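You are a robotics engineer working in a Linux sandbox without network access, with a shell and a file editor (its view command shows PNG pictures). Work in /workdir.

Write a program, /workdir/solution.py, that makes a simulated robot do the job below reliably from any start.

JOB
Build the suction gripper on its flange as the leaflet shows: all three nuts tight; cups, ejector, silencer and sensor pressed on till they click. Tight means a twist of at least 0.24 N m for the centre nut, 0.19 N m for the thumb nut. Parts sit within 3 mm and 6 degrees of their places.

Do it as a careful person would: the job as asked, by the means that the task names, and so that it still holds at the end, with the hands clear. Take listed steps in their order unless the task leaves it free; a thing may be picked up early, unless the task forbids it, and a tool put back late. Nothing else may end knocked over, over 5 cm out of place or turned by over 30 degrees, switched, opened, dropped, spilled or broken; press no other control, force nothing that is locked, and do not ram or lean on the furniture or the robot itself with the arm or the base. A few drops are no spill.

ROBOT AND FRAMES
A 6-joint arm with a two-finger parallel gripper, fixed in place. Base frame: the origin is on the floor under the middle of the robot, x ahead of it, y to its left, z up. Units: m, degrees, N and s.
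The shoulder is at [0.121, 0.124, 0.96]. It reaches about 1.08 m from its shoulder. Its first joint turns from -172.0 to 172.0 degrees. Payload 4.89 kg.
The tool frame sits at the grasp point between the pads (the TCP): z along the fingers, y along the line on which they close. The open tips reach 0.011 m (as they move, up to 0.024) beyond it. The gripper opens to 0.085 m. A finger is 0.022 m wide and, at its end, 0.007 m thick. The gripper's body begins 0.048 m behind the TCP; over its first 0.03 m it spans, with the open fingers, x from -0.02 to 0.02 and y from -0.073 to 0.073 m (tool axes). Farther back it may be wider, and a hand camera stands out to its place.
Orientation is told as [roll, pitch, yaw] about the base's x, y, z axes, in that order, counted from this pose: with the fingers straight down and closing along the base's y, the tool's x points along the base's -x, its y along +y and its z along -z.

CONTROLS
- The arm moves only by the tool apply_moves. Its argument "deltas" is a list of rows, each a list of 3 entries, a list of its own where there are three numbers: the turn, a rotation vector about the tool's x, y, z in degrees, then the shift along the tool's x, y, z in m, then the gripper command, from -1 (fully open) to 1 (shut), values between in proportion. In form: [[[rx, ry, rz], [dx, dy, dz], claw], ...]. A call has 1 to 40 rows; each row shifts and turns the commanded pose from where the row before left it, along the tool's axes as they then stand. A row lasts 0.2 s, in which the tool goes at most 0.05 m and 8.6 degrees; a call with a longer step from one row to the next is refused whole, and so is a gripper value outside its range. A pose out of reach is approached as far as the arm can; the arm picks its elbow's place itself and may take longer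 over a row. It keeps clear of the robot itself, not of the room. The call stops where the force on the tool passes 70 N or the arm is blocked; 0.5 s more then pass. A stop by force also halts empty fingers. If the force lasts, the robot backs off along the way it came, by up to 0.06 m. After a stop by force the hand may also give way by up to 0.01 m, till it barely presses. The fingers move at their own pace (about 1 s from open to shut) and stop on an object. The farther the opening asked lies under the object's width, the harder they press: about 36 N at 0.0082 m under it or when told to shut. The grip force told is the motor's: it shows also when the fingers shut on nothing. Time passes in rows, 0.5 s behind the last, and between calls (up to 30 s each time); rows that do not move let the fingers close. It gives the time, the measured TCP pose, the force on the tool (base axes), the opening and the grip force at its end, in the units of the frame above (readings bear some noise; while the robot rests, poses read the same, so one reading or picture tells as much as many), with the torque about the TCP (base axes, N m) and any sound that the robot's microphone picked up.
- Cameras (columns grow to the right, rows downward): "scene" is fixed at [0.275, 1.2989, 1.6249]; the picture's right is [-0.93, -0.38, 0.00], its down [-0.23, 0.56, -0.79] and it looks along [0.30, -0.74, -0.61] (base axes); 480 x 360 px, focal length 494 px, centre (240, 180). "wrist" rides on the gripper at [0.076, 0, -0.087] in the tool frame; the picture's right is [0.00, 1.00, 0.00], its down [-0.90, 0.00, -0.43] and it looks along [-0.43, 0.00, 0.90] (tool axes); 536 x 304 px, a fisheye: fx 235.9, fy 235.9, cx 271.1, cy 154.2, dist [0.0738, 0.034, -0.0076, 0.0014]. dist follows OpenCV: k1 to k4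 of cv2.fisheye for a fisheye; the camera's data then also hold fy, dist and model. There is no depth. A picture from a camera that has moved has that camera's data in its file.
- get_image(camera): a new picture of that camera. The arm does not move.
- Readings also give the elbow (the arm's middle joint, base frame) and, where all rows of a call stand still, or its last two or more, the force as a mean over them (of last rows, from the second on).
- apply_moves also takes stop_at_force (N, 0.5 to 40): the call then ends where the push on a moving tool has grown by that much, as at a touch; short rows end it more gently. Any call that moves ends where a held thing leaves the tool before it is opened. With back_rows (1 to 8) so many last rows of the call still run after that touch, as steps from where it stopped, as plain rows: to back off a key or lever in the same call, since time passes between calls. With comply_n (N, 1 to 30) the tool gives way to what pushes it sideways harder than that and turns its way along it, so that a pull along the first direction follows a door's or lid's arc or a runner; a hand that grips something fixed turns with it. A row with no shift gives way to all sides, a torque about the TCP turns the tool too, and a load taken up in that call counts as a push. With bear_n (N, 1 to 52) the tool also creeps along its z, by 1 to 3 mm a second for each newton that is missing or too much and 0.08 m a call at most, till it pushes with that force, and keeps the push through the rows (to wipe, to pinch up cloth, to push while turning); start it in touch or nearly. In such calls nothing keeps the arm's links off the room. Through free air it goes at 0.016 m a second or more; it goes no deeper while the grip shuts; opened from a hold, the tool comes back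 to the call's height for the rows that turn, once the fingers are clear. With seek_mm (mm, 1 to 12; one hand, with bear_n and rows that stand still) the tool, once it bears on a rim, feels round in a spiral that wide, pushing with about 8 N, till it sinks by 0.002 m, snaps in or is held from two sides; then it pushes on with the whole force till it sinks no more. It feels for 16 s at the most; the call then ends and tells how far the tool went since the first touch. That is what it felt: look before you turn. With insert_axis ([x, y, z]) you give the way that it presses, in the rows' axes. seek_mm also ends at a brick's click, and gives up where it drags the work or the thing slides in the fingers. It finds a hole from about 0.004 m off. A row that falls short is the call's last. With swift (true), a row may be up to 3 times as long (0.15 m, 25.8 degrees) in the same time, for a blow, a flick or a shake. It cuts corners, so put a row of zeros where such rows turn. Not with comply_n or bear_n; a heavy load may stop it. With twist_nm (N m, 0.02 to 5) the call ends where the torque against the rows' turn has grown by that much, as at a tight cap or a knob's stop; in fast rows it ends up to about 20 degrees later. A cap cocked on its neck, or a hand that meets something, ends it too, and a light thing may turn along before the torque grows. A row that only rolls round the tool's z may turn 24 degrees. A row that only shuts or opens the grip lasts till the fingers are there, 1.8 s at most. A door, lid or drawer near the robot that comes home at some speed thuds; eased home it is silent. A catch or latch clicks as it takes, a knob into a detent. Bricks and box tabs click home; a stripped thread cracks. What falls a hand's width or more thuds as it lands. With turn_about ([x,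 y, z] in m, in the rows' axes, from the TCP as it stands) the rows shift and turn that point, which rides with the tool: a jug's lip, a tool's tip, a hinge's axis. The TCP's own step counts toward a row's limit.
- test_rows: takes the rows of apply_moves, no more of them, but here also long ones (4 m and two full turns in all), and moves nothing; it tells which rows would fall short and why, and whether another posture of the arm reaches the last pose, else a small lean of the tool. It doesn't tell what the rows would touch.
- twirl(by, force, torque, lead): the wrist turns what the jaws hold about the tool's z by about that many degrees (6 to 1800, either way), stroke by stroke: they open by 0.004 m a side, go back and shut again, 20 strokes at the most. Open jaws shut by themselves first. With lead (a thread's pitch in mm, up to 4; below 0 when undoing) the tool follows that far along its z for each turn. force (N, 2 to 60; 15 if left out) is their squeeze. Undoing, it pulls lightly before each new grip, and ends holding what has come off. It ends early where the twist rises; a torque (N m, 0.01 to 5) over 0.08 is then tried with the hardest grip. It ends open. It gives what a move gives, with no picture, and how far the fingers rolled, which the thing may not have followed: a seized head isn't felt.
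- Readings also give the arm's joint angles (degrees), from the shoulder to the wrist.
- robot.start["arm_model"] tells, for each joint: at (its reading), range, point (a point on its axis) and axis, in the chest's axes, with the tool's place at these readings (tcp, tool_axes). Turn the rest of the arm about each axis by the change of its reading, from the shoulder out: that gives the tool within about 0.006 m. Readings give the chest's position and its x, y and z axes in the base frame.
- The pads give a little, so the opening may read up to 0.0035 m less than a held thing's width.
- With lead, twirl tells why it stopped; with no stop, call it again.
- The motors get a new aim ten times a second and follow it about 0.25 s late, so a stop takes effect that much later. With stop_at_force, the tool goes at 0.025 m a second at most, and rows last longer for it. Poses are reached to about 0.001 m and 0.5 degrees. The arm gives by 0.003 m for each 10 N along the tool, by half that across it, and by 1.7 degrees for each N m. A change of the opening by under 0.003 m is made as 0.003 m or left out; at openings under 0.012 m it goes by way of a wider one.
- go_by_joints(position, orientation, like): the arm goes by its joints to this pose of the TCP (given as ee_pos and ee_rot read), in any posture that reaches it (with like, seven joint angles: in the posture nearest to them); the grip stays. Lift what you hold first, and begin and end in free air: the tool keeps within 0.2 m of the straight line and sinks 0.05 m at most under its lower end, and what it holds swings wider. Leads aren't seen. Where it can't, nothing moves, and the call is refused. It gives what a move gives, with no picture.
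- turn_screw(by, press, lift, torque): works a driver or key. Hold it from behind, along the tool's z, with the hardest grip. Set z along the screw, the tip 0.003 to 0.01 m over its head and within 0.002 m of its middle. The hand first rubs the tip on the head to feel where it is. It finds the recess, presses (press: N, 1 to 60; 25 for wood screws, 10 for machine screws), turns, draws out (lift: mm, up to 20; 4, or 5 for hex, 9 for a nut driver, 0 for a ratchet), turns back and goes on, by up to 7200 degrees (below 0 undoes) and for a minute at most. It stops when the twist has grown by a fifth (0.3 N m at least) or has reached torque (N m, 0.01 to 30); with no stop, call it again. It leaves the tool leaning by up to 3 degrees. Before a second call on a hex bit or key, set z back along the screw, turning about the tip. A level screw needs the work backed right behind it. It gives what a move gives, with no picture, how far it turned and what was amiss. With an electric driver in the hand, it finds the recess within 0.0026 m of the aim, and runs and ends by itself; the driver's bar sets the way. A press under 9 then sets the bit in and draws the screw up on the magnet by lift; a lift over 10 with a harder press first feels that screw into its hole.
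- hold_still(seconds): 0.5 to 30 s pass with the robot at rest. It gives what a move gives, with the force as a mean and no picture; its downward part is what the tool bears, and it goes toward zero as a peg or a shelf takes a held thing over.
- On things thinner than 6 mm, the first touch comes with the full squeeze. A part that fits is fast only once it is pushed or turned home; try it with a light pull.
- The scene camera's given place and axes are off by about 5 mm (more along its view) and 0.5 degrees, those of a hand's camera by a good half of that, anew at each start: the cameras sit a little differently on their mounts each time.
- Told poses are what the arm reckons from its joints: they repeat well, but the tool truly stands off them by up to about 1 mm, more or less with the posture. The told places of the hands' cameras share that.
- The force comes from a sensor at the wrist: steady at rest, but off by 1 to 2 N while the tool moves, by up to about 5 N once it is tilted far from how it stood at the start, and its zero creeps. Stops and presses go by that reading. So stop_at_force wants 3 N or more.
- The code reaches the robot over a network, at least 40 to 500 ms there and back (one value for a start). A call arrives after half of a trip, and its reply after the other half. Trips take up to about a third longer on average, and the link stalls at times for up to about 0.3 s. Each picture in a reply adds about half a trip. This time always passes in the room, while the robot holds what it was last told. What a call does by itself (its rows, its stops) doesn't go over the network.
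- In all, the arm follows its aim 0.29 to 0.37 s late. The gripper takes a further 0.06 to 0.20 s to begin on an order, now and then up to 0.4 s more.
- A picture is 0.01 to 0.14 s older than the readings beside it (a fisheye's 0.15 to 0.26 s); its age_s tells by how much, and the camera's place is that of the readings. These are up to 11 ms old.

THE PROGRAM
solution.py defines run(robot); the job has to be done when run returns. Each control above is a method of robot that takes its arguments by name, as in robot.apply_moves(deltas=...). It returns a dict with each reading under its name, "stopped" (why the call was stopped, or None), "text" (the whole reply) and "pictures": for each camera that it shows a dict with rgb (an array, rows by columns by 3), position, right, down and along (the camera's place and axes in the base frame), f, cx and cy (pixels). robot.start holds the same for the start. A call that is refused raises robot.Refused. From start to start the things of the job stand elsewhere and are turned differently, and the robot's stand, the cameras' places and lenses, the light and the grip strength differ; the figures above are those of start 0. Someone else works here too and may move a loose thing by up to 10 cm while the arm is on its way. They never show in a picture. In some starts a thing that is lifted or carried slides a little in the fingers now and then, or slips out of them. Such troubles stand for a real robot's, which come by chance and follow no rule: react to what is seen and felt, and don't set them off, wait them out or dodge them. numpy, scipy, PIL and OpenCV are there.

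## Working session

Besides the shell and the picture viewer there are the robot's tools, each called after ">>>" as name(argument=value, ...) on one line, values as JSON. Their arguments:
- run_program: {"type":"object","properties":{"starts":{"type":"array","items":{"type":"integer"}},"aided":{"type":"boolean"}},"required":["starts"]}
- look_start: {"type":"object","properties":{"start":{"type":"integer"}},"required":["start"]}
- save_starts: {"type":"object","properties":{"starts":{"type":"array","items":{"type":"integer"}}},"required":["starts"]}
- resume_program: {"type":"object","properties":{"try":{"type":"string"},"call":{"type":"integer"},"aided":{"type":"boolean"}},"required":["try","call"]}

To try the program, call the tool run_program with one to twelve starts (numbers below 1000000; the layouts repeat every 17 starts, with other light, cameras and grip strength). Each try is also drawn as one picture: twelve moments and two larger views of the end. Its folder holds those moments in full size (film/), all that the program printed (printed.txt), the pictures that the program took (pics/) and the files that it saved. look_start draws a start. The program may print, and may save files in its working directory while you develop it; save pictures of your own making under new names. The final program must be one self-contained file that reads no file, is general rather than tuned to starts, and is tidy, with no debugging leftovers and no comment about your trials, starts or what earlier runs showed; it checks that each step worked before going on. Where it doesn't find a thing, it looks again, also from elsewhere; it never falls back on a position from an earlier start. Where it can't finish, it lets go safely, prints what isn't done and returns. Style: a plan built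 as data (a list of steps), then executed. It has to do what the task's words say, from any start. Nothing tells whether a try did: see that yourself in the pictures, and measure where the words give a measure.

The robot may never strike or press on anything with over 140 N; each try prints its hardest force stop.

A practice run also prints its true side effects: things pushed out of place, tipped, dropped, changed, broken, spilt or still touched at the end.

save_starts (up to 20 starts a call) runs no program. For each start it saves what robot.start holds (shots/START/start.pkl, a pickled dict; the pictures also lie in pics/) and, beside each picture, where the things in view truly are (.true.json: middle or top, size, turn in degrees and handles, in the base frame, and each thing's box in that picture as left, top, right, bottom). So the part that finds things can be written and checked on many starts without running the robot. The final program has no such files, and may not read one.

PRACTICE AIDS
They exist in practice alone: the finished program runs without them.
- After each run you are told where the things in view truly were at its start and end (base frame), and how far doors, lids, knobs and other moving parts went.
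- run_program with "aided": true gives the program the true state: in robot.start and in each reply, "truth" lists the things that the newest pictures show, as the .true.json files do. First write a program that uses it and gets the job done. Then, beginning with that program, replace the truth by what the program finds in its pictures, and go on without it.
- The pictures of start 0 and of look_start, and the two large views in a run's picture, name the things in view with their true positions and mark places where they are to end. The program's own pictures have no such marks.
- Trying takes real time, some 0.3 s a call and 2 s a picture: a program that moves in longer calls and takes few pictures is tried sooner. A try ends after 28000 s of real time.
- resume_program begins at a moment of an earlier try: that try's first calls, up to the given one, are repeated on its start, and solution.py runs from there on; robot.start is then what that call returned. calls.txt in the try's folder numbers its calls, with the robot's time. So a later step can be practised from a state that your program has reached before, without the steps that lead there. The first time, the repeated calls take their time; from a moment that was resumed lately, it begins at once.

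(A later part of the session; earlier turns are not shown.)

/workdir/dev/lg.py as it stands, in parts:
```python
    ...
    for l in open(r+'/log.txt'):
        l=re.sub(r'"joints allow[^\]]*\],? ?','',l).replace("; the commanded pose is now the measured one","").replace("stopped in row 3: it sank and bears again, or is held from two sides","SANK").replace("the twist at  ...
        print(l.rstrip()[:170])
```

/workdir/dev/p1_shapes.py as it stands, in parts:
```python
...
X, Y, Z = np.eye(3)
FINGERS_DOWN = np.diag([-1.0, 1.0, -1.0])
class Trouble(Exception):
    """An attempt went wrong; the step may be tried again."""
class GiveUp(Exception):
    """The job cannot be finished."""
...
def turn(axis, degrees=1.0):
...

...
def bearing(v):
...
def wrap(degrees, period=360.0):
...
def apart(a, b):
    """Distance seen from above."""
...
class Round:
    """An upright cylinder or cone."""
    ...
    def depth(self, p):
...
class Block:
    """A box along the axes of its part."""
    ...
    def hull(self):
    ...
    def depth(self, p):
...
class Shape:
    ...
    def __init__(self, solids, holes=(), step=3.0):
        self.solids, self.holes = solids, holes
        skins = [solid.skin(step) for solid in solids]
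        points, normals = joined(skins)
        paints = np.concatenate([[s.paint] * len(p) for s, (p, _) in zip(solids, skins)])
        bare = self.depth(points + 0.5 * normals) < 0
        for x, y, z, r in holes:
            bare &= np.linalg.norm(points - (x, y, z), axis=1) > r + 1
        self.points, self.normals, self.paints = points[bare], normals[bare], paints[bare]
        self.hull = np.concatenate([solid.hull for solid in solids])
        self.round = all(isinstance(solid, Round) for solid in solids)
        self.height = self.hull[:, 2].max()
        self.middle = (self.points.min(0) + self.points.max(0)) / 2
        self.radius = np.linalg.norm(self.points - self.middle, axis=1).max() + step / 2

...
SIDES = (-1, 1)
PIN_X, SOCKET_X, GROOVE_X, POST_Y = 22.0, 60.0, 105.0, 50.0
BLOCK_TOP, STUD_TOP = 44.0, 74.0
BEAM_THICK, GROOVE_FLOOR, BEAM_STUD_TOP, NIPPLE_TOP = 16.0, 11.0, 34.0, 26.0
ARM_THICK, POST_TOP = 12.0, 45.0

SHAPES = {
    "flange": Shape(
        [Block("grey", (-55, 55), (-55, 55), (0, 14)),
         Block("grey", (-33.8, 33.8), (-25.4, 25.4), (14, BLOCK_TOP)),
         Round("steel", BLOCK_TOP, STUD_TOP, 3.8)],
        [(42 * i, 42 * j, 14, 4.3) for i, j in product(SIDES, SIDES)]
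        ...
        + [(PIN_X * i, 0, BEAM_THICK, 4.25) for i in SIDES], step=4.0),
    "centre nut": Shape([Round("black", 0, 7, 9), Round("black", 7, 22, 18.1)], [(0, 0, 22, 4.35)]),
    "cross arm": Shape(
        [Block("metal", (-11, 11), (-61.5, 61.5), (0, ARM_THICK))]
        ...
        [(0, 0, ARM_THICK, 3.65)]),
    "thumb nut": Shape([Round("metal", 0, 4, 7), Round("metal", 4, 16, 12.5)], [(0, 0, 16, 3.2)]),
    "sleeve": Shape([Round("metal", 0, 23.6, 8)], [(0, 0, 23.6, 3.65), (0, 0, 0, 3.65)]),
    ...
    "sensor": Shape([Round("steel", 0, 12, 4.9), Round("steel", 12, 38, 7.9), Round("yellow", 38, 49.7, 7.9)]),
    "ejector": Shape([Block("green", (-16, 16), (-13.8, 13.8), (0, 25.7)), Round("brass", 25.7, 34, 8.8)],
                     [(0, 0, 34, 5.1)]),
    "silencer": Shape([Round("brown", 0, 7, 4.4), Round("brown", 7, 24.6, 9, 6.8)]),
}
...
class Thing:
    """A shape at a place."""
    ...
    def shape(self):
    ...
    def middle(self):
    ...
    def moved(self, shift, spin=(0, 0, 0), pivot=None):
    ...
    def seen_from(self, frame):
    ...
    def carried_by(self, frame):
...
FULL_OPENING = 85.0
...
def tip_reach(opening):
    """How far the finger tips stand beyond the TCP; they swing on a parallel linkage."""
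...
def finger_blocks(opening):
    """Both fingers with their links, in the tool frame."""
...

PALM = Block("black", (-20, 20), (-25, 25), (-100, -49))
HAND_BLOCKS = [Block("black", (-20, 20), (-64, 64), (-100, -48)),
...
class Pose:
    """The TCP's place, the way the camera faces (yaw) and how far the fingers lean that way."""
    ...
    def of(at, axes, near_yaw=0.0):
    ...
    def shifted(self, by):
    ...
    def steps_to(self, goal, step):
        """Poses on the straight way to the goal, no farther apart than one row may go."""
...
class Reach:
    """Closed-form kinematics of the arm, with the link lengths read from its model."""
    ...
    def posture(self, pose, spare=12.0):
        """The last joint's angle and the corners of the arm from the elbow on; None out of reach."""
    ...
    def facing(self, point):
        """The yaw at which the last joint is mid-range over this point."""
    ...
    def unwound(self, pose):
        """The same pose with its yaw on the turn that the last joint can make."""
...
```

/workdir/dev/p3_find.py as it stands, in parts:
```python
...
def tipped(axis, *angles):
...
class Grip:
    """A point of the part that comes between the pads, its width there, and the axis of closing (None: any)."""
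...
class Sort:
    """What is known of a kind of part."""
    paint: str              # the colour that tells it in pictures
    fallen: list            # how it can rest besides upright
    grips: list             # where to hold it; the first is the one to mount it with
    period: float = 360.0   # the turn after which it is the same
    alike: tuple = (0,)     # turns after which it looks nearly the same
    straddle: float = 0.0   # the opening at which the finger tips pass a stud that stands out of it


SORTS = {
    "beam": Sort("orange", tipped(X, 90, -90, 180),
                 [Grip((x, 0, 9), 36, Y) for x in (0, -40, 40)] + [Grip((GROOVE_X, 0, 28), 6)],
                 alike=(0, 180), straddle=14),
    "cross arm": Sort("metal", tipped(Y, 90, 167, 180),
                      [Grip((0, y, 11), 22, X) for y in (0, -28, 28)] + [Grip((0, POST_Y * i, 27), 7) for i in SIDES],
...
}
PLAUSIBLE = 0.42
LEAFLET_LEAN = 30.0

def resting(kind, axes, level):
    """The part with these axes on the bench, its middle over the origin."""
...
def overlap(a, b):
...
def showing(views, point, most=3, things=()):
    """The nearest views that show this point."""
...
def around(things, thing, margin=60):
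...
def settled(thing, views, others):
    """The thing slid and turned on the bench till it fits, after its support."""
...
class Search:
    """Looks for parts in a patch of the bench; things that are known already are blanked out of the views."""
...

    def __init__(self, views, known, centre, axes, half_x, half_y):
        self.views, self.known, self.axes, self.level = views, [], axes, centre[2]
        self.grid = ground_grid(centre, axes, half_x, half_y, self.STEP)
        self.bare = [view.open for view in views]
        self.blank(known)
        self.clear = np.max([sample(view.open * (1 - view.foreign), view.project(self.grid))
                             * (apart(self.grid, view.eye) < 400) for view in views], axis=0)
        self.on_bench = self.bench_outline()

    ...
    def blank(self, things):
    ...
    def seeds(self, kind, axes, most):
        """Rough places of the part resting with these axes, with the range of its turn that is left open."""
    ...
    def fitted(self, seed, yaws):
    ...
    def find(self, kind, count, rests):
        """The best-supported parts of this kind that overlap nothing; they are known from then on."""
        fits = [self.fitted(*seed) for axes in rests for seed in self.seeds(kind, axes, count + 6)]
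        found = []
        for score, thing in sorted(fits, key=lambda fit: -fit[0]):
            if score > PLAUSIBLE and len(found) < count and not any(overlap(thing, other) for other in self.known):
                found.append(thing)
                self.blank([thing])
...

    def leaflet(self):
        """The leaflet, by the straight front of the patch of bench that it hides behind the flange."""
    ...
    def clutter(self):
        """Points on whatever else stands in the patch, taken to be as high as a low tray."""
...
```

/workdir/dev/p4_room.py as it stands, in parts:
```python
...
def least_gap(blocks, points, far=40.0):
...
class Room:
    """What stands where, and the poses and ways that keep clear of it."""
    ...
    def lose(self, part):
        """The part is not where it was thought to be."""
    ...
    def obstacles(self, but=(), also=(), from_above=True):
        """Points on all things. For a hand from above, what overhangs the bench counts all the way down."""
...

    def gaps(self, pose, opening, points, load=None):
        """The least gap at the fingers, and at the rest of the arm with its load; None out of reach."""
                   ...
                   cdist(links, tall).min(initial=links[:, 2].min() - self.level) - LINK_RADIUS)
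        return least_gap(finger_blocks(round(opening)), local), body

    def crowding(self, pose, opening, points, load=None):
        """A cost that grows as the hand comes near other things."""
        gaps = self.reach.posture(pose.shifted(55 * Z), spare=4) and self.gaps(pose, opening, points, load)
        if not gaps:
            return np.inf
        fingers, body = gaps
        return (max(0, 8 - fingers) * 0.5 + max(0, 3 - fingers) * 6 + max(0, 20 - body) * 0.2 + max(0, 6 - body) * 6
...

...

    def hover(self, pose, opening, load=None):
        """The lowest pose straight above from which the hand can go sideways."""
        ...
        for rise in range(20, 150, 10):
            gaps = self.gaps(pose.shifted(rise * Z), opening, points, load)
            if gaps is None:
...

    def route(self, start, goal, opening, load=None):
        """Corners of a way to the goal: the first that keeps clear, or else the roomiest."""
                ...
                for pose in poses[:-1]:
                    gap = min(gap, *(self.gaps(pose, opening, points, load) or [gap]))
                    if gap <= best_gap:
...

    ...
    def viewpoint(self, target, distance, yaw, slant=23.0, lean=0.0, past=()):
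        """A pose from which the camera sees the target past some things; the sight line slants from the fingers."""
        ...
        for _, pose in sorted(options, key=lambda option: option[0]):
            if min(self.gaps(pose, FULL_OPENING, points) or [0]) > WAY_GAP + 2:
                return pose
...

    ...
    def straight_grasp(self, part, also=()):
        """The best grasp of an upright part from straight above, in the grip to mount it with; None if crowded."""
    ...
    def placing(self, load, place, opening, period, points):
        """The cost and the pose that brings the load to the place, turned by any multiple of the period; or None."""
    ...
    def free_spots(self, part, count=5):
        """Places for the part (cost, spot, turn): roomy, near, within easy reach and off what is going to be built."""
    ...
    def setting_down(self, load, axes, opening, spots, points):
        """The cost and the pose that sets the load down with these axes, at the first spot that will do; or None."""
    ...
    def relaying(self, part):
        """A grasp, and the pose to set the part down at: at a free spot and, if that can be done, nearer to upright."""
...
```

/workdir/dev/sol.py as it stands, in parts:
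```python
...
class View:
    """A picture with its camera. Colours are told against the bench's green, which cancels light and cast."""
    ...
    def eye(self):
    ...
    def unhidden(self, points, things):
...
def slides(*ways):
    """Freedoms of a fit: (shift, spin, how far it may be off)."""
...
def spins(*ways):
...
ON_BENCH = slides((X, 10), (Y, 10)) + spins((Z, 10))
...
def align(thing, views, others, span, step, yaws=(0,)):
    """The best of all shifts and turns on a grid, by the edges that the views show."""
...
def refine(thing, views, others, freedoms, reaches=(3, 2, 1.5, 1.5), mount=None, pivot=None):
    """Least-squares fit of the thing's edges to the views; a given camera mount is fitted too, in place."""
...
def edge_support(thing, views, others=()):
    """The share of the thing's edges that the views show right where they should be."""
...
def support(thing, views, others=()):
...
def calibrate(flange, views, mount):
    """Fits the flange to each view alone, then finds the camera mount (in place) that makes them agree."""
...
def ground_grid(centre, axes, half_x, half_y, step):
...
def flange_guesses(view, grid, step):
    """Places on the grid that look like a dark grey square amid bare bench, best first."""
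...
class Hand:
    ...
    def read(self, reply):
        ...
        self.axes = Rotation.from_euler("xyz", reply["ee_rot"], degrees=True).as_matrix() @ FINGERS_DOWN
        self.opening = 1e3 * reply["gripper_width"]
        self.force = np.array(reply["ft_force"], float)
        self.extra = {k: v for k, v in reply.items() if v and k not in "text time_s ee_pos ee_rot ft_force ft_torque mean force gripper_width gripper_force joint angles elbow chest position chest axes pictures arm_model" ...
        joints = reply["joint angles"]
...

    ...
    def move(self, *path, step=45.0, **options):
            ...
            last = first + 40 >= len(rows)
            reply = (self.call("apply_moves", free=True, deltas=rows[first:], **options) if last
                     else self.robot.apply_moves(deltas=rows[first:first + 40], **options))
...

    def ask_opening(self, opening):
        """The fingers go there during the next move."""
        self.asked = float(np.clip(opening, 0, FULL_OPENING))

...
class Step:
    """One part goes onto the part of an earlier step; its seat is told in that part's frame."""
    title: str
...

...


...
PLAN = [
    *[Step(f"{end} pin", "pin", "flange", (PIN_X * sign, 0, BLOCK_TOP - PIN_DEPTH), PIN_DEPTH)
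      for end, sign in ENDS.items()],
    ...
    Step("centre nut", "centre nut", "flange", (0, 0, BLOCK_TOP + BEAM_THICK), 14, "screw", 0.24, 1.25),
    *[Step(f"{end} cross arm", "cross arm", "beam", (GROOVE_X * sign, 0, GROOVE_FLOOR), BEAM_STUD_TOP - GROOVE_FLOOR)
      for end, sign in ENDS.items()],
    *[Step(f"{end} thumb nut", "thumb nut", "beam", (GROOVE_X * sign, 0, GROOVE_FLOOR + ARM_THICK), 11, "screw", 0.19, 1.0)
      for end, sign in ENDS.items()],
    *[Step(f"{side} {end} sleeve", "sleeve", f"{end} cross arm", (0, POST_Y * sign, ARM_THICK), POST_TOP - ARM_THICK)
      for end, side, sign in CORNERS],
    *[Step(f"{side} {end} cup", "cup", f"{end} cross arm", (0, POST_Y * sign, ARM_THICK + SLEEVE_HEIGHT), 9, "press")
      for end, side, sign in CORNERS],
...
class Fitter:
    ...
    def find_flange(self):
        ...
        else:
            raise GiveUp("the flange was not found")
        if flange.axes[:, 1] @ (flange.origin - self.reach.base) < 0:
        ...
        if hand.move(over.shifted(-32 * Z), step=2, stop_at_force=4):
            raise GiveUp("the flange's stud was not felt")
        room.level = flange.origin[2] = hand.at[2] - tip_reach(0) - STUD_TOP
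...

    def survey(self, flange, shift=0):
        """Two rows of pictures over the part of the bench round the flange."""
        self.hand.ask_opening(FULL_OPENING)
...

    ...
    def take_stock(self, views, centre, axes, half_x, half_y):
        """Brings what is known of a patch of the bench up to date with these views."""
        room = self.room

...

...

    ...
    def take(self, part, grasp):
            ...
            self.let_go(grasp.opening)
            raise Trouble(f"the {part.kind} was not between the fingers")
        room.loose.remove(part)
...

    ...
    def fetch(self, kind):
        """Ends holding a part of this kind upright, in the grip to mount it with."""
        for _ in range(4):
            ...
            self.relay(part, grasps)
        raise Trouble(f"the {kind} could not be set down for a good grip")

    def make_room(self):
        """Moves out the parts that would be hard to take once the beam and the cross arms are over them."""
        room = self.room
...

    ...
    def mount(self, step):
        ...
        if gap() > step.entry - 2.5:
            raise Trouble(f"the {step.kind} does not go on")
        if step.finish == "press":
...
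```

```bash
cd /workdir/dev; cat > p5_hand.py <<'E'


# ------------------------------------------------------------------ the hand

class Hand:
    """Speaks to the robot. It keeps track of the pose that it was last told, of its load and of what was heard."""

    def __init__(self, robot, room):
        self.robot, self.room = robot, room
        self.mount = np.zeros(6)
        self.asked = FULL_OPENING
        self.load = self.grasp = None
        self.heard = ""
        self.read(robot.start)
        self.aim_at, self.aim_axes = self.at, self.axes

    def read(self, reply):
        self.at = 1e3 * np.array(reply["ee_pos"], float)
        self.axes = Rotation.from_euler("xyz", reply["ee_rot"], degrees=True).as_matrix() @ FINGERS_DOWN
        self.opening = 1e3 * reply["gripper_width"]
        self.heard += f" {reply.get('heard') or ''}"
        joints = reply["joint angles"]
        self.pose = Pose.of(self.at, self.axes, joints[0] - joints[-1])

    @property
    def claw(self):
        return 1 - 2 * self.asked / FULL_OPENING

    @property
    def aim(self):
        return Pose.of(self.aim_at, self.aim_axes, self.pose.yaw)

    @property
    def held(self):
        return self.load.carried_by(self)

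    def world(self, p):
        return np.asarray(p, float) @ self.axes.T + self.at

    def local(self, p):
        return (p - self.at) @ self.axes

    def call(self, control, free=False, **arguments):
        """Runs a control and tells why it stopped, if it did. Readings scatter, so a free move only nudges the aim."""
        try:
            reply = getattr(self.robot, control)(**arguments)
        except self.robot.Refused as refusal:
            self.aim_at, self.aim_axes = self.at, self.axes
            raise Trouble(f"a move was refused: {refusal}") from refusal
        self.read(reply)
        gain = 0.5 if free and not reply["stopped"] and np.linalg.norm(self.at - self.aim_at) < 1.5 else 1.0
        twist = Rotation.from_matrix(self.axes @ self.aim_axes.T).as_rotvec(degrees=True)
        self.aim_at = self.aim_at + gain * (self.at - self.aim_at)
        self.aim_axes = turn(twist, 0.6 * gain if free else gain) @ self.aim_axes
        if self.load is not None and not self.fits(self.grasp.grip):
            fallen, self.load = self.held, None
            self.room.lose(fallen)
            raise Trouble(f"the {fallen.kind} slipped out of the fingers")
        return reply["stopped"]

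    def fits(self, grip):
        """Whether the opening is that of this grip; soft parts give."""
        return 0.65 * grip.width - 1 < self.opening < grip.width + 2.5

    def row_to(self, pose):
        spin = Rotation.from_matrix(self.aim_axes.T @ pose.axes).as_rotvec(degrees=True)
        shift = (pose.at - self.aim_at) @ self.aim_axes
        self.aim_at, self.aim_axes = pose.at, pose.axes
        return [spin.tolist(), (shift / 1e3).tolist(), self.claw]

    def roll(self, angles, **options):
        """A row for each turn about the fingers' axis."""
        rows = [[[0.0, 0.0, angle], [0.0] * 3, self.claw] for angle in angles]
        return self.call("apply_moves", free=not options, deltas=rows, **options)

    def rest(self, rows, **options):
        return self.roll([0.0] * rows, **options)

    def move(self, *path, step=45.0, **options):
        """Goes through the poses in straight lines, and tells why it stopped, if it did."""
        poses = []
        for a, b in zip((self.pose,) + path, path):
            poses += poses[-1:] + a.steps_to(b, step)
        for first in range(0, len(poses), 40):
            rows = [self.row_to(pose) for pose in poses[first:first + 40]]
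            stopped = self.call("apply_moves", free=True, deltas=rows, **options)
            if stopped:
                return stopped
        return None

    def travel(self, goal):
        stopped = self.move(*self.room.route(self.pose, goal, max(self.opening, self.asked), self.load))
        if stopped:
            raise Trouble(f"the way was cut short: {stopped}")

    def hover(self, pose):
        return self.room.hover(pose, self.opening if self.load else self.asked, self.load)

    def rise(self, **options):
        stopped = self.move(self.hover(self.pose), step=20, **options)
        if stopped:
            raise Trouble(f"rising was cut short: {stopped}")

    def touch(self, pose, beyond=4.0):
        """Goes down to a pose where a touch is due, gently at the end; tells whether there was one."""
        return bool(self.move(pose.shifted(4 * Z), step=5, stop_at_force=5)
                    or self.move(pose.shifted(-beyond * Z), step=1.5, stop_at_force=4))

    def ask_opening(self, opening):
        """The fingers go there during the next move."""
        self.asked = float(np.clip(opening, 0, FULL_OPENING))

    def await_fingers(self):
        if abs(self.opening - self.asked) > 2.5:
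            self.rest(4)

    def set_opening(self, opening):
        self.ask_opening(opening)
        self.rest(1)

    def look(self, target, distance, yaw=None, **aim):
        """A picture is older than its readings, so the arm rests a moment before it."""
        self.ask_opening(FULL_OPENING)
        self.travel(self.room.viewpoint(target, distance, self.pose.yaw if yaw is None else yaw, **aim))
        self.rest(1)
        picture = self.robot.get_image(camera="wrist")["pictures"]["wrist"]
        return View(picture, self.mount, self.pose, round(self.opening))

    def overview(self):
        return View(self.robot.get_image(camera="scene")["pictures"]["scene"])

    def grip(self, part, grasp):
        """Closes the fingers on the part, which they bring to the middle and square to the pads."""
        self.ask_opening(grasp.opening)
        self.travel(self.hover(grasp.entry))
        self.await_fingers()
        way = [grasp.pose] if grasp.entry is grasp.pose else [grasp.entry, grasp.pose]
        if self.move(*way, step=5, stop_at_force=6) and np.linalg.norm(self.at - grasp.pose.at) > 2:
            self.move(replace(grasp.entry, at=np.r_[grasp.entry.at[:2], self.at[2] + 3]), step=10)
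            raise Trouble(f"the fingers met something at the {part.kind}")
        self.set_opening(0)
        self.grasp = grasp
        self.room.loose = [other for other in self.room.loose if other is not part]
        if not self.fits(grasp.grip):
            self.room.lose(part)
            self.set_opening(grasp.opening)
            self.move(grasp.entry, step=10)
            raise Trouble(f"the {part.kind} was not between the fingers")
        load = part.seen_from(self)
        load = load.moved(-load.world(grasp.grip.centre)[1] * Y)
        if grasp.grip.across is not None:
            skew = wrap(90 - bearing(load.axes @ grasp.grip.across), 180)
            load = load.moved(0, skew * Z, load.world(grasp.grip.centre))
        if load.shape.round and part.upright:
            load = load.moved(0, load.axes[:, 2] * bearing(X @ load.axes))
        self.load = load

    def take(self, part, grasp):
        self.grip(part, grasp)
        if grasp.entry is not grasp.pose:
            self.move(grasp.pose.shifted(3 * Z), grasp.entry, step=5, stop_at_force=8)
        self.rise()

    def let_go(self):
        self.load = None
        self.set_opening(self.grasp.opening)
        self.rise()

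    def set_down(self, pose):
        self.travel(self.hover(pose))
        self.touch(pose)
        put = self.held
        self.room.loose.append(resting(put.kind, put.axes, self.room.level).moved(put.middle * (1, 1, 0)))
        self.let_go()

    def recover(self):
        """Leaves the hand clear and empty: what it holds goes back on the bench."""
        self.rest(4)
        if self.load is None:
            self.set_opening(max(self.asked, self.opening + 6))
            self.rise()
            return
        self.rise(stop_at_force=25)
        room, held = self.room, self.held
        put = room.setting_down(self.load, held.axes, self.grasp.opening, room.free_spots(held), room.obstacles())
        self.set_down(put[1] if put else self.grasp.entry)
E
cat > p6_job.py <<'E'


# ----------------------------------------------------------------- the plan

@dataclass(frozen=True)
class Step:
    """One part goes onto the part of an earlier step; its seat is told in that part's frame."""
    title: str
    kind: str
    onto: str
    seat: tuple
    entry: float            # the height over its seat at which it first meets its mate
    finish: str = "lower"   # or "screw", "press"
    torque: float = 0.0     # the least twist that counts as tight, N m
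    pitch: float = 0.0

    def seat_on(self, built):
        return Thing(self.kind, built[self.onto].world(self.seat), built[self.onto].axes)


ENDS = {"left": -1, "right": 1}
CORNERS = [(end, side, sign) for end in ENDS for side, sign in (("far", 1), ("near", -1))]
PIN_DEPTH, SLEEVE_HEIGHT, SENSOR_DEPTH, SILENCER_DEPTH = 14.0, 24.0, 12.0, 7.0

PLAN = [
    *[Step(f"{end} pin", "pin", "flange", (PIN_X * sign, 0, BLOCK_TOP - PIN_DEPTH), PIN_DEPTH)
      for end, sign in ENDS.items()],
    Step("beam", "beam", "flange", (0, 0, BLOCK_TOP), STUD_TOP - BLOCK_TOP),
    Step("centre nut", "centre nut", "beam", (0, 0, BEAM_THICK), STUD_TOP - BLOCK_TOP - BEAM_THICK,
         "screw", torque=0.24, pitch=1.25),
    *[Step(f"{end} cross arm", "cross arm", "beam", (GROOVE_X * sign, 0, GROOVE_FLOOR), BEAM_STUD_TOP - GROOVE_FLOOR)
      for end, sign in ENDS.items()],
    *[Step(f"{end} thumb nut", "thumb nut", f"{end} cross arm", (0, 0, ARM_THICK),
           BEAM_STUD_TOP - GROOVE_FLOOR - ARM_THICK, "screw", torque=0.19, pitch=1.0) for end in ENDS],
    *[Step(f"{side} {end} sleeve", "sleeve", f"{end} cross arm", (0, POST_Y * sign, ARM_THICK), POST_TOP - ARM_THICK)
      for end, side, sign in CORNERS],
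    *[Step(f"{side} {end} cup", "cup", f"{side} {end} sleeve", (0, 0, SLEEVE_HEIGHT),
           POST_TOP - ARM_THICK - SLEEVE_HEIGHT, "press") for end, side, _ in CORNERS],
    Step("sensor", "sensor", "beam", (-SOCKET_X, 0, BEAM_THICK - SENSOR_DEPTH), SENSOR_DEPTH, "press"),
    Step("ejector", "ejector", "beam", (SOCKET_X, 0, BEAM_THICK), NIPPLE_TOP - BEAM_THICK, "press"),
    Step("silencer", "silencer", "ejector", (0, 0, EJECTOR_TOP - SILENCER_DEPTH), SILENCER_DEPTH, "press"),
]


# ------------------------------------------------------------------ looking

class Scout:
    """Finds the flange and the parts, and keeps the room up to date."""

    def __init__(self, hand, wanted):
        self.hand, self.room, self.wanted = hand, hand.room, wanted

    def flange_hints(self):
        """Likely places of the flange: by the scene camera first, then by looking round with the hand's."""
        reach, height = self.room.reach, (self.room.level + 20) * Z
        yield from flange_guesses(self.hand.overview(), ground_grid(400 * X + height, np.eye(3), 800, 1200, 5), 5)[:3]
        for way in (0, 35, -35, 70, -70):
            spot = reach.base * (1, 1, 0) + turn(Z, way) @ X * 600 + height
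            view = self.hand.look(spot, 430, reach.facing(spot))
            yield from flange_guesses(view, ground_grid(spot, np.eye(3), 400, 400, 5), 5)[:1]

    def find_flange(self):
        """The flange, its y pointing away from the robot, and the view that shows it."""
        room = self.room
        for hint in self.flange_hints():
            view = self.hand.look(hint, 240, room.reach.facing(hint), slant=20)
            closer = flange_guesses(view, ground_grid(hint, np.eye(3), 150, 150, 3), 3)
            flange = Thing("flange", np.r_[(closer[0] if len(closer) else hint)[:2], room.level])
            flange = align(flange, [view], [], 18, 1.5, np.arange(0, 180, 4))
            flange = refine(flange, [view], [], ON_BENCH + slides((Z, 5)))
            if support(flange, [view]) > PLAUSIBLE:
                return flange.moved(0, 180 * Z * (flange.axes[:, 1] @ (flange.origin - room.reach.base) < 0)), view
        raise GiveUp("the flange was not found")

    def feel_level(self, flange):
        """The bench's height, by a touch on the flange's stud."""
        hand = self.hand
        over = self.room.reach.unwound(Pose(flange.world((0, 0, STUD_TOP + tip_reach(0) + 16)), flange.yaw + 90))
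        hand.set_opening(0)
        hand.travel(over)
        felt = hand.move(over.shifted(-32 * Z), step=2, stop_at_force=4)
        level = hand.at[2] - tip_reach(0) - STUD_TOP
        hand.move(over.shifted(60 * Z))
        if not felt:
            raise Trouble("the flange's stud was not felt")
        return level

    def survey(self, shift=0):
        """Two rows of pictures over the part of the bench round the flange."""
        flange = self.room.flange
        return [self.hand.look(flange.world((side * (x + shift), y + shift / 2, 0)), 290, flange.yaw + 90,
                               slant=20, lean=5)
                for side, y in ((1, -110), (-1, 140)) for x in range(-400, 401 - shift, 200)]

    def work_area(self):
        return self.room.flange.world((0, 60, 0)), 540, 340

    def get_bearings(self):
        """Finds the flange, calibrates the hand's camera on it and takes stock of the bench."""
        hand, room = self.hand, self.room
        flange, first = self.find_flange()
        views = [first] + [hand.look(flange.world((0, 0, 40)), 170, flange.yaw + way, slant=15) for way in (0, 180, 90)]
        flange = calibrate(flange, views, hand.mount)
        room.level = flange.origin[2] = self.feel_level(flange)
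        room.fixed = [calibrate(flange, views, hand.mount)]
        wide = self.survey()
        flange = refine(room.flange, views + wide, [], ON_BENCH, (4, 3, 2, 2, 1.5, 1.5), mount=hand.mount)
        room.fixed = [flange, replace(flange, kind="nest")]
        room.fixed.append(Search(wide, room.fixed, flange.axes, *self.work_area()).leaflet())
        self.take_stock(wide, *self.work_area())

    def take_stock(self, views, centre, half_x, half_y):
        """Brings what is known of a patch of the bench up to date with these views."""
        room, axes, doubtful = self.room, self.room.flange.axes, []

        def within(points):
            return (abs((points - centre) @ axes[:, :2]) < (half_x, half_y)).all(-1)

        for part in [part for part in room.loose if within(part.middle)]:
            others = around(room.things, part)
            near = [view for view in showing(views, part.middle, things=others)
                    if view.unhidden(part.points, others).mean() > 0.5]
            if near:
                score, fit = max((settled(part.moved(0, end * Z), near, others) for end in SORTS[part.kind].alike),
                                 key=lambda fit: fit[0])
                room.loose.remove(part)
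                if score > PLAUSIBLE:
                    room.loose.append(fit)
                else:
                    doubtful.append((score, fit))
        search = Search(views, room.things, axes, centre, half_x, half_y)
        for kind, sort in SORTS.items():
            room.loose += search.find(kind, self.missing(kind), [np.eye(3)])
        for kind, sort in SORTS.items():
            room.loose += search.find(kind, self.missing(kind), sort.fallen)
        for score, part in doubtful:
            if self.missing(part.kind) and score > FAINT and not any(overlap(part, other) for other in room.loose):
                room.loose.append(part)
                search.blank([part])
            elif self.missing(part.kind):
                room.lose(part)
        room.clutter = np.concatenate([room.clutter[~within(room.clutter)], search.clutter()])

    def missing(self, kind):
        return self.wanted[kind] - sum(part.kind == kind for part in self.room.loose)

    def look_round(self, place):
        flange = self.room.flange
        views = [self.hand.look(place + flange.axes @ (side * 70, -20, 0), 290, flange.yaw + 90, slant=12)
                 for side in SIDES]
        return views, place, 220, 180

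    def look_under(self):
        flange = self.room.flange
        views = [self.hand.look(flange.world((side * 90, 0, 0)), 230, flange.yaw + 90 + side * way, slant=35)
                 for side, way in ((-1, 90), (-1, 0), (1, 0), (1, 90))]
        return views, flange.origin, 260, 180

    def search_for(self, kind):
        """Looks ever more widely till a part of this kind is known."""
        wide = [lambda: (self.survey(), *self.work_area()), self.look_under,
                lambda: (self.survey(100), *self.work_area())]
        while self.missing(kind) == self.wanted[kind]:
            if self.room.lost_at:
                self.take_stock(*self.look_round(self.room.lost_at.pop()))
            elif wide:
                self.take_stock(*wide.pop(0)())
            else:
                raise GiveUp(f"no {kind} was found")

    def confirm(self, part):
        """The part as it is seen from close by; None if it is no longer there."""
        room = self.room
        grasp = room.straight_grasp(part)
        view = self.hand.look(part.middle, 165 + 0.4 * part.shape.radius, grasp and grasp.pose.yaw, past=room.fixed)
        self.take_stock([view], np.r_[part.middle[:2], room.level], *[70 + part.shape.radius] * 2)
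        return next((seen for seen in room.loose if seen.kind == part.kind and apart(seen.middle, part.middle) < 12),
                    None)

    def sight(self, kind):
        """The handiest loose part of this kind, just seen from close by."""
        room = self.room
        for _ in range(6):
            self.search_for(kind)
            part = self.confirm(min((part for part in room.loose if part.kind == kind),
                                    key=lambda part: 20 * part.tilt + apart(part.middle, room.flange.origin)))
            if part:
                return part
        raise Trouble(f"the {kind} is never where it was last seen")

    def measure(self, part):
        """Corrects, in place, a mounted part that has some play."""
        view = self.hand.look(part.middle, 140 + 0.6 * part.shape.radius, part.yaw + 90 * (part.kind == "beam"))
        others = around(self.room.things, part)
        fit = refine(part, [view], others, slides((X, 2), (Y, 2)) + spins((Z, 2)), (5, 3, 2, 1.5))
        if edge_support(fit, [view], others) > 0.5:
            part.origin, part.axes = fit.origin, fit.axes


# ------------------------------------------------------------------ the work

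ATTEMPTS = 6
CARRIERS = ("beam", "cross arm")
SEATED = 2.2            # the most that a part's top may stand off its due height
TORQUE_MARGIN = 1.5


class Fitter:
    """Carries out the steps."""

    def __init__(self, robot, plan):
        self.plan = plan
        self.room = Room(Reach(robot.start))
        self.hand = Hand(robot, self.room)
        self.scout = Scout(self.hand, Counter(step.kind for step in plan))
        self.built = {}
        self.fast = False

    def persist(self, title, action):
        """Repeats the action till it tells of success, and clears the hand after each trouble."""
        troubled = False
        for _ in range(ATTEMPTS):
            try:
                if troubled:
                    self.hand.recover()
                troubled = False
                if action():
                    return
            except Trouble as trouble:
                print(f"{title}: {trouble}")
                troubled = True
        raise GiveUp(f"all attempts at the {title} failed")

    def prepare(self):
        self.scout.get_bearings()
        self.built["flange"] = self.room.flange
        seats = dict(self.built)
        for step in self.plan:
            seats[step.title] = step.seat_on(seats)
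        self.room.to_come = [seats[step.title] for step in self.plan]
        return True

    def carry_out(self, step):
        seat, vacant = step.seat_on(self.built), True

        def attempt():
            nonlocal vacant
            if vacant:
                self.make_room(step)
                self.fetch(step.kind)
                vacant = False
                self.put_on(step, seat)
            vacant = not self.verify(step, seat)
            return not vacant

        self.persist(step.title, attempt)
        self.built[step.title] = seat
        self.scout.wanted[step.kind] -= 1
        if step.kind in CARRIERS or step.finish == "screw":
            carrier = seat if step.kind in CARRIERS else self.built[step.onto]
            self.persist(step.title, lambda: self.scout.measure(carrier) or True)

    def leave(self):
        """Ends with the hand empty, open and well above the work."""
        for _ in range(2):
            try:
                self.hand.recover()
                self.hand.ask_opening(FULL_OPENING)
                self.hand.move(self.hand.pose.shifted(60 * Z))
                return
            except Trouble as trouble:
                print(f"leaving: {trouble}")

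    # Getting a part

    def relay(self, part):
        grasp, pose = self.room.relaying(part)
        self.hand.take(part, grasp)
        self.hand.set_down(pose)

    def make_room(self, step):
        """Moves out the parts that would be hard to take once the beam and the cross arms are over them."""
        room = self.room
        for part in list(room.loose) if step.kind in CARRIERS else ():
            last = max(i for i, later in enumerate(self.plan) if later.kind == part.kind)
            by_then = room.to_come[self.plan.index(step):last]
            if any(seat.kind in CARRIERS for seat in around(by_then, part, 40)):
                now, then = room.straight_grasp(part), room.straight_grasp(part, by_then)
                if not then or then.cost > max(7, now.cost + 1):
                    seen = self.scout.confirm(min((other for other in room.loose if other.kind == part.kind),
                                                  key=lambda other: apart(other.middle, part.middle), default=part))
                    if seen:
                        self.relay(seen)

    def fetch(self, kind):
        """Ends holding a part of this kind upright, in the grip to mount it with."""
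        for moves in range(5):
            part = self.scout.sight(kind)
            grasp = self.room.straight_grasp(part)
            if grasp and grasp.cost < 14 + 15 * moves:
                self.hand.take(part, grasp)
                return
            self.relay(part)
        raise Trouble(f"the {kind} could not be set down for a good grip")

    # Mounting it

    def put_on(self, step, seat):
        hand, room = self.hand, self.room
        self.fast, hand.heard = False, ""
        hand.grasp = replace(hand.grasp, opening=hand.grasp.grip.width + 10)
        period = 90 if seat.shape.round else SORTS[step.kind].period
        option = room.placing(hand.load, seat, hand.grasp.opening, period, room.obstacles())
        if not option:
            raise Trouble("there is no room for the hand at the seat")
        over = option[1].shifted((step.entry + 10) * Z)
        hand.travel(hand.hover(over.shifted(-17 * Z)))
        hand.move(over, step=15)
        self.lower(step, seat)
        if step.finish == "press" and "snap" not in hand.heard:
            hand.rest(8, bear_n=28)
        if step.finish == "screw":
            self.tighten(step)
        room.fixed.append(seat)
        hand.let_go()

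    def lower(self, step, seat):
        """Lowers the load onto its mate, and feels for the hole where it stops short."""
        hand = self.hand

        def gap():
            return hand.held.origin[2] - seat.origin[2]

        hand.move(hand.aim.shifted(-(gap() + 2) * Z), step=2.5, stop_at_force=6)
        for _ in range(3):
            before = gap()
            if before < {"lower": 1.5, "screw": step.entry - 3, "press": step.entry - 4}[step.finish]:
                return
            hand.rest(3, bear_n=12, seek_mm=5)
            if gap() > before - 1 and not seat.shape.round:
                hand.roll([0.7] * 3 + [-0.7] * 6 + [0.7] * 3, bear_n=8)
        if gap() > step.entry - 2.5 and "snap" not in hand.heard:
            raise Trouble(f"the {step.kind} does not go on")

    def tighten(self, step):
        """Spins the nut down; the jaws let go of it between strokes."""
        self.hand.load = None
        for _ in range(5):
            stopped = self.hand.call("twirl", by=1800, torque=TORQUE_MARGIN * step.torque, lead=step.pitch)
            if stopped:
                self.fast = "rose to the torque" in stopped and "crack" not in self.hand.heard
                return

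    # Checking it

    def feel(self, step, seat):
        """Sets the finger tips on the part's top, and tells how high it stands over its seat; None if it is not there."""
        hand, room, sort = self.hand, self.room, SORTS[step.kind]
        grasp = room.straight_grasp(seat)
        if not grasp:
            raise Trouble("there is no room for the hand at the seat")
        top = replace(grasp.pose, at=seat.world((0, 0, seat.shape.holes_top + tip_reach(sort.straddle))))
        hand.ask_opening(sort.straddle)
        hand.travel(hand.hover(top.shifted(max(0, step.entry - 15) * Z)))
        hand.await_fingers()
        felt = hand.touch(top)
        height = hand.at[2] - top.at[2]
        return height if felt and height > -SEATED else None

    def verify(self, step, seat):
        """Whether the part sits home and fast. If not, the seat is left vacant for another attempt."""
        hand, room = self.hand, self.room
        room.fixed = [thing for thing in room.fixed if thing is not seat] + [seat]
        height = self.feel(step, seat)
        if height is not None and step.finish != "screw" and height < step.entry - 2:
            if height > SEATED or step.finish == "press" and "snap" not in hand.heard:
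                before = hand.at[2]
                hand.rest(10, bear_n=32 if step.finish == "press" else 10)
                hand.rest(3, bear_n=2)
                height += hand.at[2] - before
        hand.rise()
        fast = {"lower": True, "screw": self.fast, "press": "snap" in hand.heard}[step.finish]
        if height is not None and height < SEATED and fast:
            return True
        room.fixed.remove(seat)
        if height is not None:
            self.take_off(step, seat.moved(height * Z))
        elif self.scout.missing(step.kind):
            room.lose(seat)
        return False

    def take_off(self, step, part):
        """Takes a part that sits badly off its mate and puts it back on the bench."""
        hand = self.hand
        grasp = self.room.straight_grasp(part)
        if not grasp:
            raise Trouble(f"the {step.kind} sits badly and cannot be reached")
        hand.grip(part, grasp)
        if step.finish == "screw":
            load, hand.load = hand.load, None
            for _ in range(4):
                if hand.call("twirl", by=-1800, torque=2 * TORQUE_MARGIN * step.torque, lead=-step.pitch):
                    break
            hand.set_opening(0)
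            hand.load = load
        hand.recover()


def run(robot):
    fitter = Fitter(robot, PLAN)
    try:
        fitter.persist("survey of the bench", fitter.prepare)
        for step in PLAN:
            fitter.carry_out(step)
        print("The gripper is built.")
    except GiveUp as reason:
        print(f"Stopped: {reason}.")
        print("Not done:", ", ".join(step.title for step in PLAN if step.title not in fitter.built))
    fitter.leave()
E
python - <<'E'
s=open('p1_shapes.py').read()
s=s.replace('ARM_THICK, POST_TOP = 12.0, 45.0','ARM_THICK, POST_TOP, EJECTOR_TOP = 12.0, 45.0, 34.0').replace('Round("brass", 25.7, 34, 8.8)],\n                     [(0, 0, 34, 5.1)])','Round("brass", 25.7, EJECTOR_TOP, 8.8)],\n                     [(0, 0, EJECTOR_TOP, 5.1)])')
s=s.replace('''        self.height = self.hull[:, 2].max()
''','''        self.crown = max(solid.hull[:, 2].max() for solid in solids if solid.depth(solid.hull.mean(0) * Z) > 0)
''')
open('p1_shapes.py','w').write(s)
s=open('p6_job.py').read().replace('holes_top','crown'); open('p6_job.py','w').write(s)
s=open('p3_find.py').read()
s=s.replace('def __init__(self, views, known, centre, axes, half_x, half_y)','def __init__(self, views, known, axes, centre, half_x, half_y)')
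s=s.replace('PLAUSIBLE = 0.42\n','PLAUSIBLE, FAINT = 0.42, 0.1     # the support that a new find needs, and a part where it was seen before\n')
s=s.replace('''        fits = [self.fitted(*seed) for axes in rests for seed in self.seeds(kind, axes, count + 6)]
''','''        if count < 1:
            return []
        fits = [self.fitted(*seed) for axes in rests for seed in self.seeds(kind, axes, count + 6)]
''')
open('p3_find.py','w').write(s)
E
grep -n "\.height" p*.py; python -c "
from dbg import *
print({k:s.crown for k,s in SHAPES.items() if k not in ('nest',)})"
```

```text
Traceback (most recent call last):
  File "<string>", line 2, in <module>
    from dbg import *
  File "/workdir/dev/dbg.py", line 5, in <module>
    from sol import *
  File "/workdir/dev/sol.py", line 208, in <module>
    "nest": Shape(
            ~~~~~^
  File "/workdir/dev/sol.py", line 183, in __init__
    self.crown = max(solid.hull[:, 2].max() for solid in solids if solid.depth(solid.hull.mean(0) * Z) > 0)
                 ~~~^^^^^^^^^^^^^^^^^^^^^^^^^^^^^^^^^^^^^^^^^^^^^^^^^^^^^^^^^^^^^^^^^^^^^^^^^^^^^^^^^^^^^^^
ValueError: max() iterable argument is empty
```

```bash
cd /workdir/dev; python - <<'E'
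def sub(fn,*pairs):
    s=open(fn).read()
    for a,b in pairs:
        assert a in s,(fn,a)
        s=s.replace(a,b)
    open(fn,'w').write(s)
sub('p1_shapes.py',('''        self.crown = max(solid.hull[:, 2].max() for solid in solids if solid.depth(solid.hull.mean(0) * Z) > 0)
''',''),
('''PALM = Block(''','''FINGER_SWEEP = [Block("black", (-20, 20), (-76, 76), (-70, -21)), Block("black", (-20, 20), (-60, 60), (-70, -8)),
                Block("black", (-11, 11), (-55, 55), (-70, 12)), Block("black", (-11, 11), (-36, 36), (-70, 24))]
PALM = Block('''))
s=open('p3_find.py').read()
a=s.index('@dataclass(frozen=True)\nclass Sort'); b=s.index('PLAUSIBLE, FAINT')
s=s[:a]+'''@dataclass(frozen=True)
class Sort:
    """What is known of a kind of part."""
    paint: str              # the colour that tells it in pictures
    top: float              # the height of the face on which it is felt
    fallen: list            # how it can rest besides upright
    grips: list             # where to hold it; the first is the one to mount it with
    straddle: float = 0.0   # the opening at which the finger tips pass a stud that stands out of that face
    period: float = 360.0   # the turn after which it is the same
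    alike: tuple = (0,)     # turns after which it looks nearly the same


SORTS = {
    "beam": Sort("orange", BEAM_THICK, tipped(X, 90, -90, 180),
                 [Grip((x, 0, 9), 36, Y) for x in (0, -40, 40)] + [Grip((GROOVE_X, 0, 28), 6)],
                 straddle=14, alike=(0, 180)),
    "cross arm": Sort("metal", ARM_THICK, tipped(Y, 90, 167, 180),
                      [Grip((0, y, 11), 22, X) for y in (0, -28, 28)] + [Grip((0, POST_Y * i, 27), 7) for i in SIDES],
                      straddle=13, period=180),
    "centre nut": Sort("black", 22, tipped(Y, 90, 180), [Grip((0, 0, 13), 36)]),
    "ejector": Sort("green", EJECTOR_TOP, tipped(Y, 90, 180) + tipped(X, 90),
                    [Grip((0, 0, 13), 28, Y), Grip((0, 0, 13), 32, X)], period=180, alike=(0, 90)),
    "cup": Sort("blue", 25, tipped(Y, 77.5, 180), [Grip((0, 0, 18), 30)]),
    "sensor": Sort("yellow", 50, tipped(Y, 90, 180), [Grip((0, 0, 35), 16)]),
    "silencer": Sort("brown", 25, tipped(Y, 97, 180), [Grip((0, 0, 12), 18)]),
    "thumb nut": Sort("metal", 16, tipped(Y, 90, 180), [Grip((0, 0, 10), 25)]),
    "sleeve": Sort("metal", 24, tipped(Y, 90), [Grip((0, 0, 15), 16)], straddle=12),
    "pin": Sort("steel", 28, tipped(Y, 90), [Grip((0, 0, 23), 8)]),
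}
'''+s[b:]
open('p3_find.py','w').write(s)
sub('p4_room.py',
('def gaps(self, pose, opening, points, load=None):','def gaps(self, pose, fingers, points, load=None):'),
('return least_gap(finger_blocks(round(opening)), local), body','return least_gap(fingers, local), body'),
('''        gaps = self.reach.posture(pose.shifted(55 * Z), spare=4) and self.gaps(pose, opening, points, load)
        if not gaps:
            return np.inf
''','''        gaps = self.gaps(pose, finger_blocks(round(opening)), points, load)
        if not gaps or not self.reach.posture(pose.shifted(55 * Z), spare=4):
            return np.inf
'''),
('def hover(self, pose, opening, load=None):','def hover(self, pose, fingers, load):'),
('gaps = self.gaps(pose.shifted(rise * Z), opening, points, load)','gaps = self.gaps(pose.shifted(rise * Z), fingers, points, load)'),
('def route(self, start, goal, opening, load=None):','def route(self, start, goal, fingers, load):'),
('(self.gaps(pose, opening, points, load) or [gap])','(self.gaps(pose, fingers, points, load) or [gap])'),
('self.gaps(pose, FULL_OPENING, points)','self.gaps(pose, FINGER_SWEEP, points)'))
sub('p5_hand.py',
('''    def world(self, p):''','''    @property
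    def fingers(self):
        """The space that the fingers may take up on a way."""
        return FINGER_SWEEP if self.load is None else finger_blocks(round(self.opening))

    def world(self, p):'''),
('self.room.route(self.pose, goal, max(self.opening, self.asked), self.load)','self.room.route(self.pose, goal, self.fingers, self.load)'),
('self.room.hover(pose, self.opening if self.load else self.asked, self.load)','self.room.hover(pose, self.fingers, self.load)'))
sub('p6_job.py',
('seat.shape.crown','sort.top'),
('''                room.loose.remove(part)
                if score > PLAUSIBLE:
                    room.loose.append(fit)
                else:
                    doubtful.append((score, fit))
''','''                part.origin, part.axes = fit.origin, fit.axes
                if score < PLAUSIBLE:
                    room.loose.remove(part)
                    doubtful.append((score, part))
'''),
('''            if any(seat.kind in CARRIERS for seat in around(by_then, part, 40)):''','''            if part in room.loose and any(seat.kind in CARRIERS for seat in around(by_then, part, 40)):'''),
('''                    seen = self.scout.confirm(min((other for other in room.loose if other.kind == part.kind),
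                                                  key=lambda other: apart(other.middle, part.middle), default=part))
''','''                    seen = self.scout.confirm(part)
'''),
('''        height = hand.at[2] - top.at[2]
        return height if felt and height > -SEATED else None
''','''        height = hand.at[2] - top.at[2]
        if felt and push:
            hand.rest(10, bear_n=push)
        hand.rise()
        return height if felt and height > -SEATED else None
'''),
('''    def feel(self, step, seat):
        """Sets the finger tips on the part's top, and tells how high it stands over its seat; None if it is not there."""''',
'''    def feel(self, step, seat, push=0):
        """Sets the finger tips on the part, and tells how high it stood over its seat; None if it is not there."""'''),
('''        if height is not None and step.finish != "screw" and height < step.entry - 2:
            if height > SEATED or step.finish == "press" and "snap" not in hand.heard:
                before = hand.at[2]
                hand.rest(10, bear_n=32 if step.finish == "press" else 10)
                hand.rest(3, bear_n=2)
                height += hand.at[2] - before
        hand.rise()
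        fast = {"lower": True, "screw": self.fast, "press": "snap" in hand.heard}[step.finish]
        if height is not None and height < SEATED and fast:
            return True
''','''        if height is not None and height < step.entry - 2 and not self.home(step, height) and step.finish != "screw":
            self.feel(step, seat, push=32 if step.finish == "press" else 10)
            height = self.feel(step, seat)
        if height is not None and self.home(step, height):
            return True
'''),
('''    def verify(self, step, seat):
        """Whether the part sits home and fast. If not, the seat is left vacant for another attempt."""
        hand, room = self.hand, self.room
''','''    def home(self, step, height):
        return height < SEATED and {"lower": True, "screw": self.tight, "press": self.hand.clicked}[step.finish]

    def verify(self, step, seat):
        """Whether the part sits home and fast. If not, the seat is left vacant for another attempt."""
        room = self.room
'''),
('"snap" not in hand.heard','not hand.clicked'),('self.fast','self.tight'),
('''        if height is not None:
            self.take_off(step, seat.moved(height * Z))
        elif self.scout.missing(step.kind):
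''','''        if height is not None:
            self.take_off(step, seat.moved(height * Z))
        elif self.scout.missing(step.kind) and not room.lost_at:
'''))
sub('p5_hand.py',('''    @property
    def held(self):''','''    @property
    def clicked(self):
        return "snap" in self.heard or "click" in self.heard

    @property
    def held(self):'''))
E
cat > t10.py <<'E'
from t8 import *
def fresh(s):
    o=room(s); R=Room(Reach(load(s))); R.level=o.level; R.fixed=[Thing(t.kind,t.origin,t.axes) for t in o.fixed]; R.loose=[Thing(t.kind,t.origin,t.axes) for t in o.loose]; R.clutter=o.clutter
    seats={'flange':R.flange}
    for st in PLAN: seats[st.title]=st.seat_on(seats)
    R.to_come=[seats[st.title] for st in PLAN]
    return R
def do_relay(R,part):
    g,pose=R.relaying(part); put=part.seen_from(g.pose).carried_by(pose)
    new=resting(put.kind,put.axes,R.level).moved(put.middle*(1,1,0)); R.loose.remove(part); R.loose.append(new)
    return new,f'L{g.pose.lean:.0f}>{pose.lean:.0f} c{g.cost:.0f}{" SIDE" if g.entry is not g.pose else ""} t{part.tilt}>{new.tilt}'
def fetch(R,part):
    log=[]
    for moves in range(5):
        g=R.straight_grasp(part)
        if g and g.cost<14+15*moves: return part,log,g
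        try: part,m=do_relay(R,part)
        except GiveUp: return part,log+['NOWAY'],None
        log.append(m)
    return part,log+['LOOP'],None
def play(R,upto=len(PLAN),out=None):
    out=[] if out is None else out
    for i,st in enumerate(PLAN[:upto]):
        if st.kind in CARRIERS:
            for part in list(R.loose):
                last=max(j for j,l in enumerate(PLAN) if l.kind==part.kind); by=R.to_come[i:last]
                if any(s.kind in CARRIERS for s in around(by,part,40)):
                    now,then=R.straight_grasp(part),R.straight_grasp(part,by)
                    if not then or then.cost>max(7,now.cost+1):
                        try: out.append(f'room{i} {part.kind} '+do_relay(R,part)[1])
                        except GiveUp: out.append(f'room {part.kind} NOWAY')
        part=min((p for p in R.loose if p.kind==st.kind),key=lambda p:20*p.tilt+apart(p.middle,R.flange.origin))
        part,log,g=fetch(R,part)
        if log or g.cost>8: out.append(f'{st.kind}: '+','.join(log)+(f' c{g.cost:.0f}' if g else ''))
        R.loose.remove(part); seat=R.to_come[i]
        if g and upto==len(PLAN):
            ld=part.seen_from(g.pose)
            if ld.shape.round: ld=ld.moved(0,ld.axes[:,2]*bearing(X@ld.axes))
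            o=R.placing(ld,seat,g.grip.width+10,90 if seat.shape.round else SORTS[st.kind].period,R.obstacles())
            f=R.straight_grasp(seat)
            if not o or o[0]>12 or not f: out.append(f'SEAT {st.title} {o and o[0]} {f and f.cost}')
        R.fixed.append(seat)
    return out
if __name__=='__main__':
  for s in (map(int,sys.argv[1:]) if sys.argv[1:] else range(17)):
    t0=time.time(); R=fresh(s); o=play(R); print(s,round(time.time()-t0),'; '.join(o),flush=True)
E
python t10.py
```

```text
0 11 room2 cross arm L0>0 c1 t0>0; room2 cup L0>0 c0 t0>0; cross arm: L32>32 c14 t0>0 c0; thumb nut: L4>4 c10 t0>0 c0; sleeve: L36>36 c16 t0>0 c0; sensor: L28>-62 c14 t90>0 c0
1 10 room2 cup L0>0 c0 t0>0; room2 sleeve L0>0 c0 t0>0; room2 sleeve L0>0 c3 t0>0
2 7 room2 thumb nut L0>0 c0 t0>0; sleeve: L4>4 c10 t0>0 c0
3 9 room2 ejector L0>0 c0 t0>0; room2 cup L0>0 c0 t0>0; room2 sleeve L0>0 c0 t0>0; room2 sleeve L0>0 c0 t0>0
4 13 room2 ejector L0>0 c1 t0>0; room2 cup L0>0 c0 t0>0; room2 thumb nut L0>0 c1 t0>0; cross arm: L36>36 c21 t0>0 c1
5 9 room2 ejector L0>0 c0 t0>0; room2 cup L0>0 c0 t0>0
6 13 room2 cross arm L0>0 c1 t0>0; room2 thumb nut L0>0 c0 t0>0; room2 sleeve L0>0 c0 t0>0; cross arm: L4>4 c11 t0>0 c0; sleeve: L36>36 c14 t0>0 c0
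7 14 room2 cup L0>0 c0 t0>0; room2 silencer L0>0 c0 t0>0; room2 sleeve L0>0 c0 t0>0
8 13 room2 cross arm L0>0 c0 t0>0; room2 cup L0>0 c0 t0>0; room2 sleeve L0>0 c0 t0>0; beam: L0>0 c13 t0>0 c4Traceback (most recent call last):
  File "/workdir/dev/t10.py", line 46, in <module>
    t0=time.time(); R=fresh(s); o=play(R); print(s,round(time.time()-t0),'; '.join(o),flush=True)
                                  ~~~~^^^
  File "/workdir/dev/t10.py", line 32, in play
    part=min((p for p in R.loose if p.kind==st.kind),key=lambda p:20*p.tilt+apart(p.middle,R.flange.origin))
ValueError: min() iterable argument is empty
```

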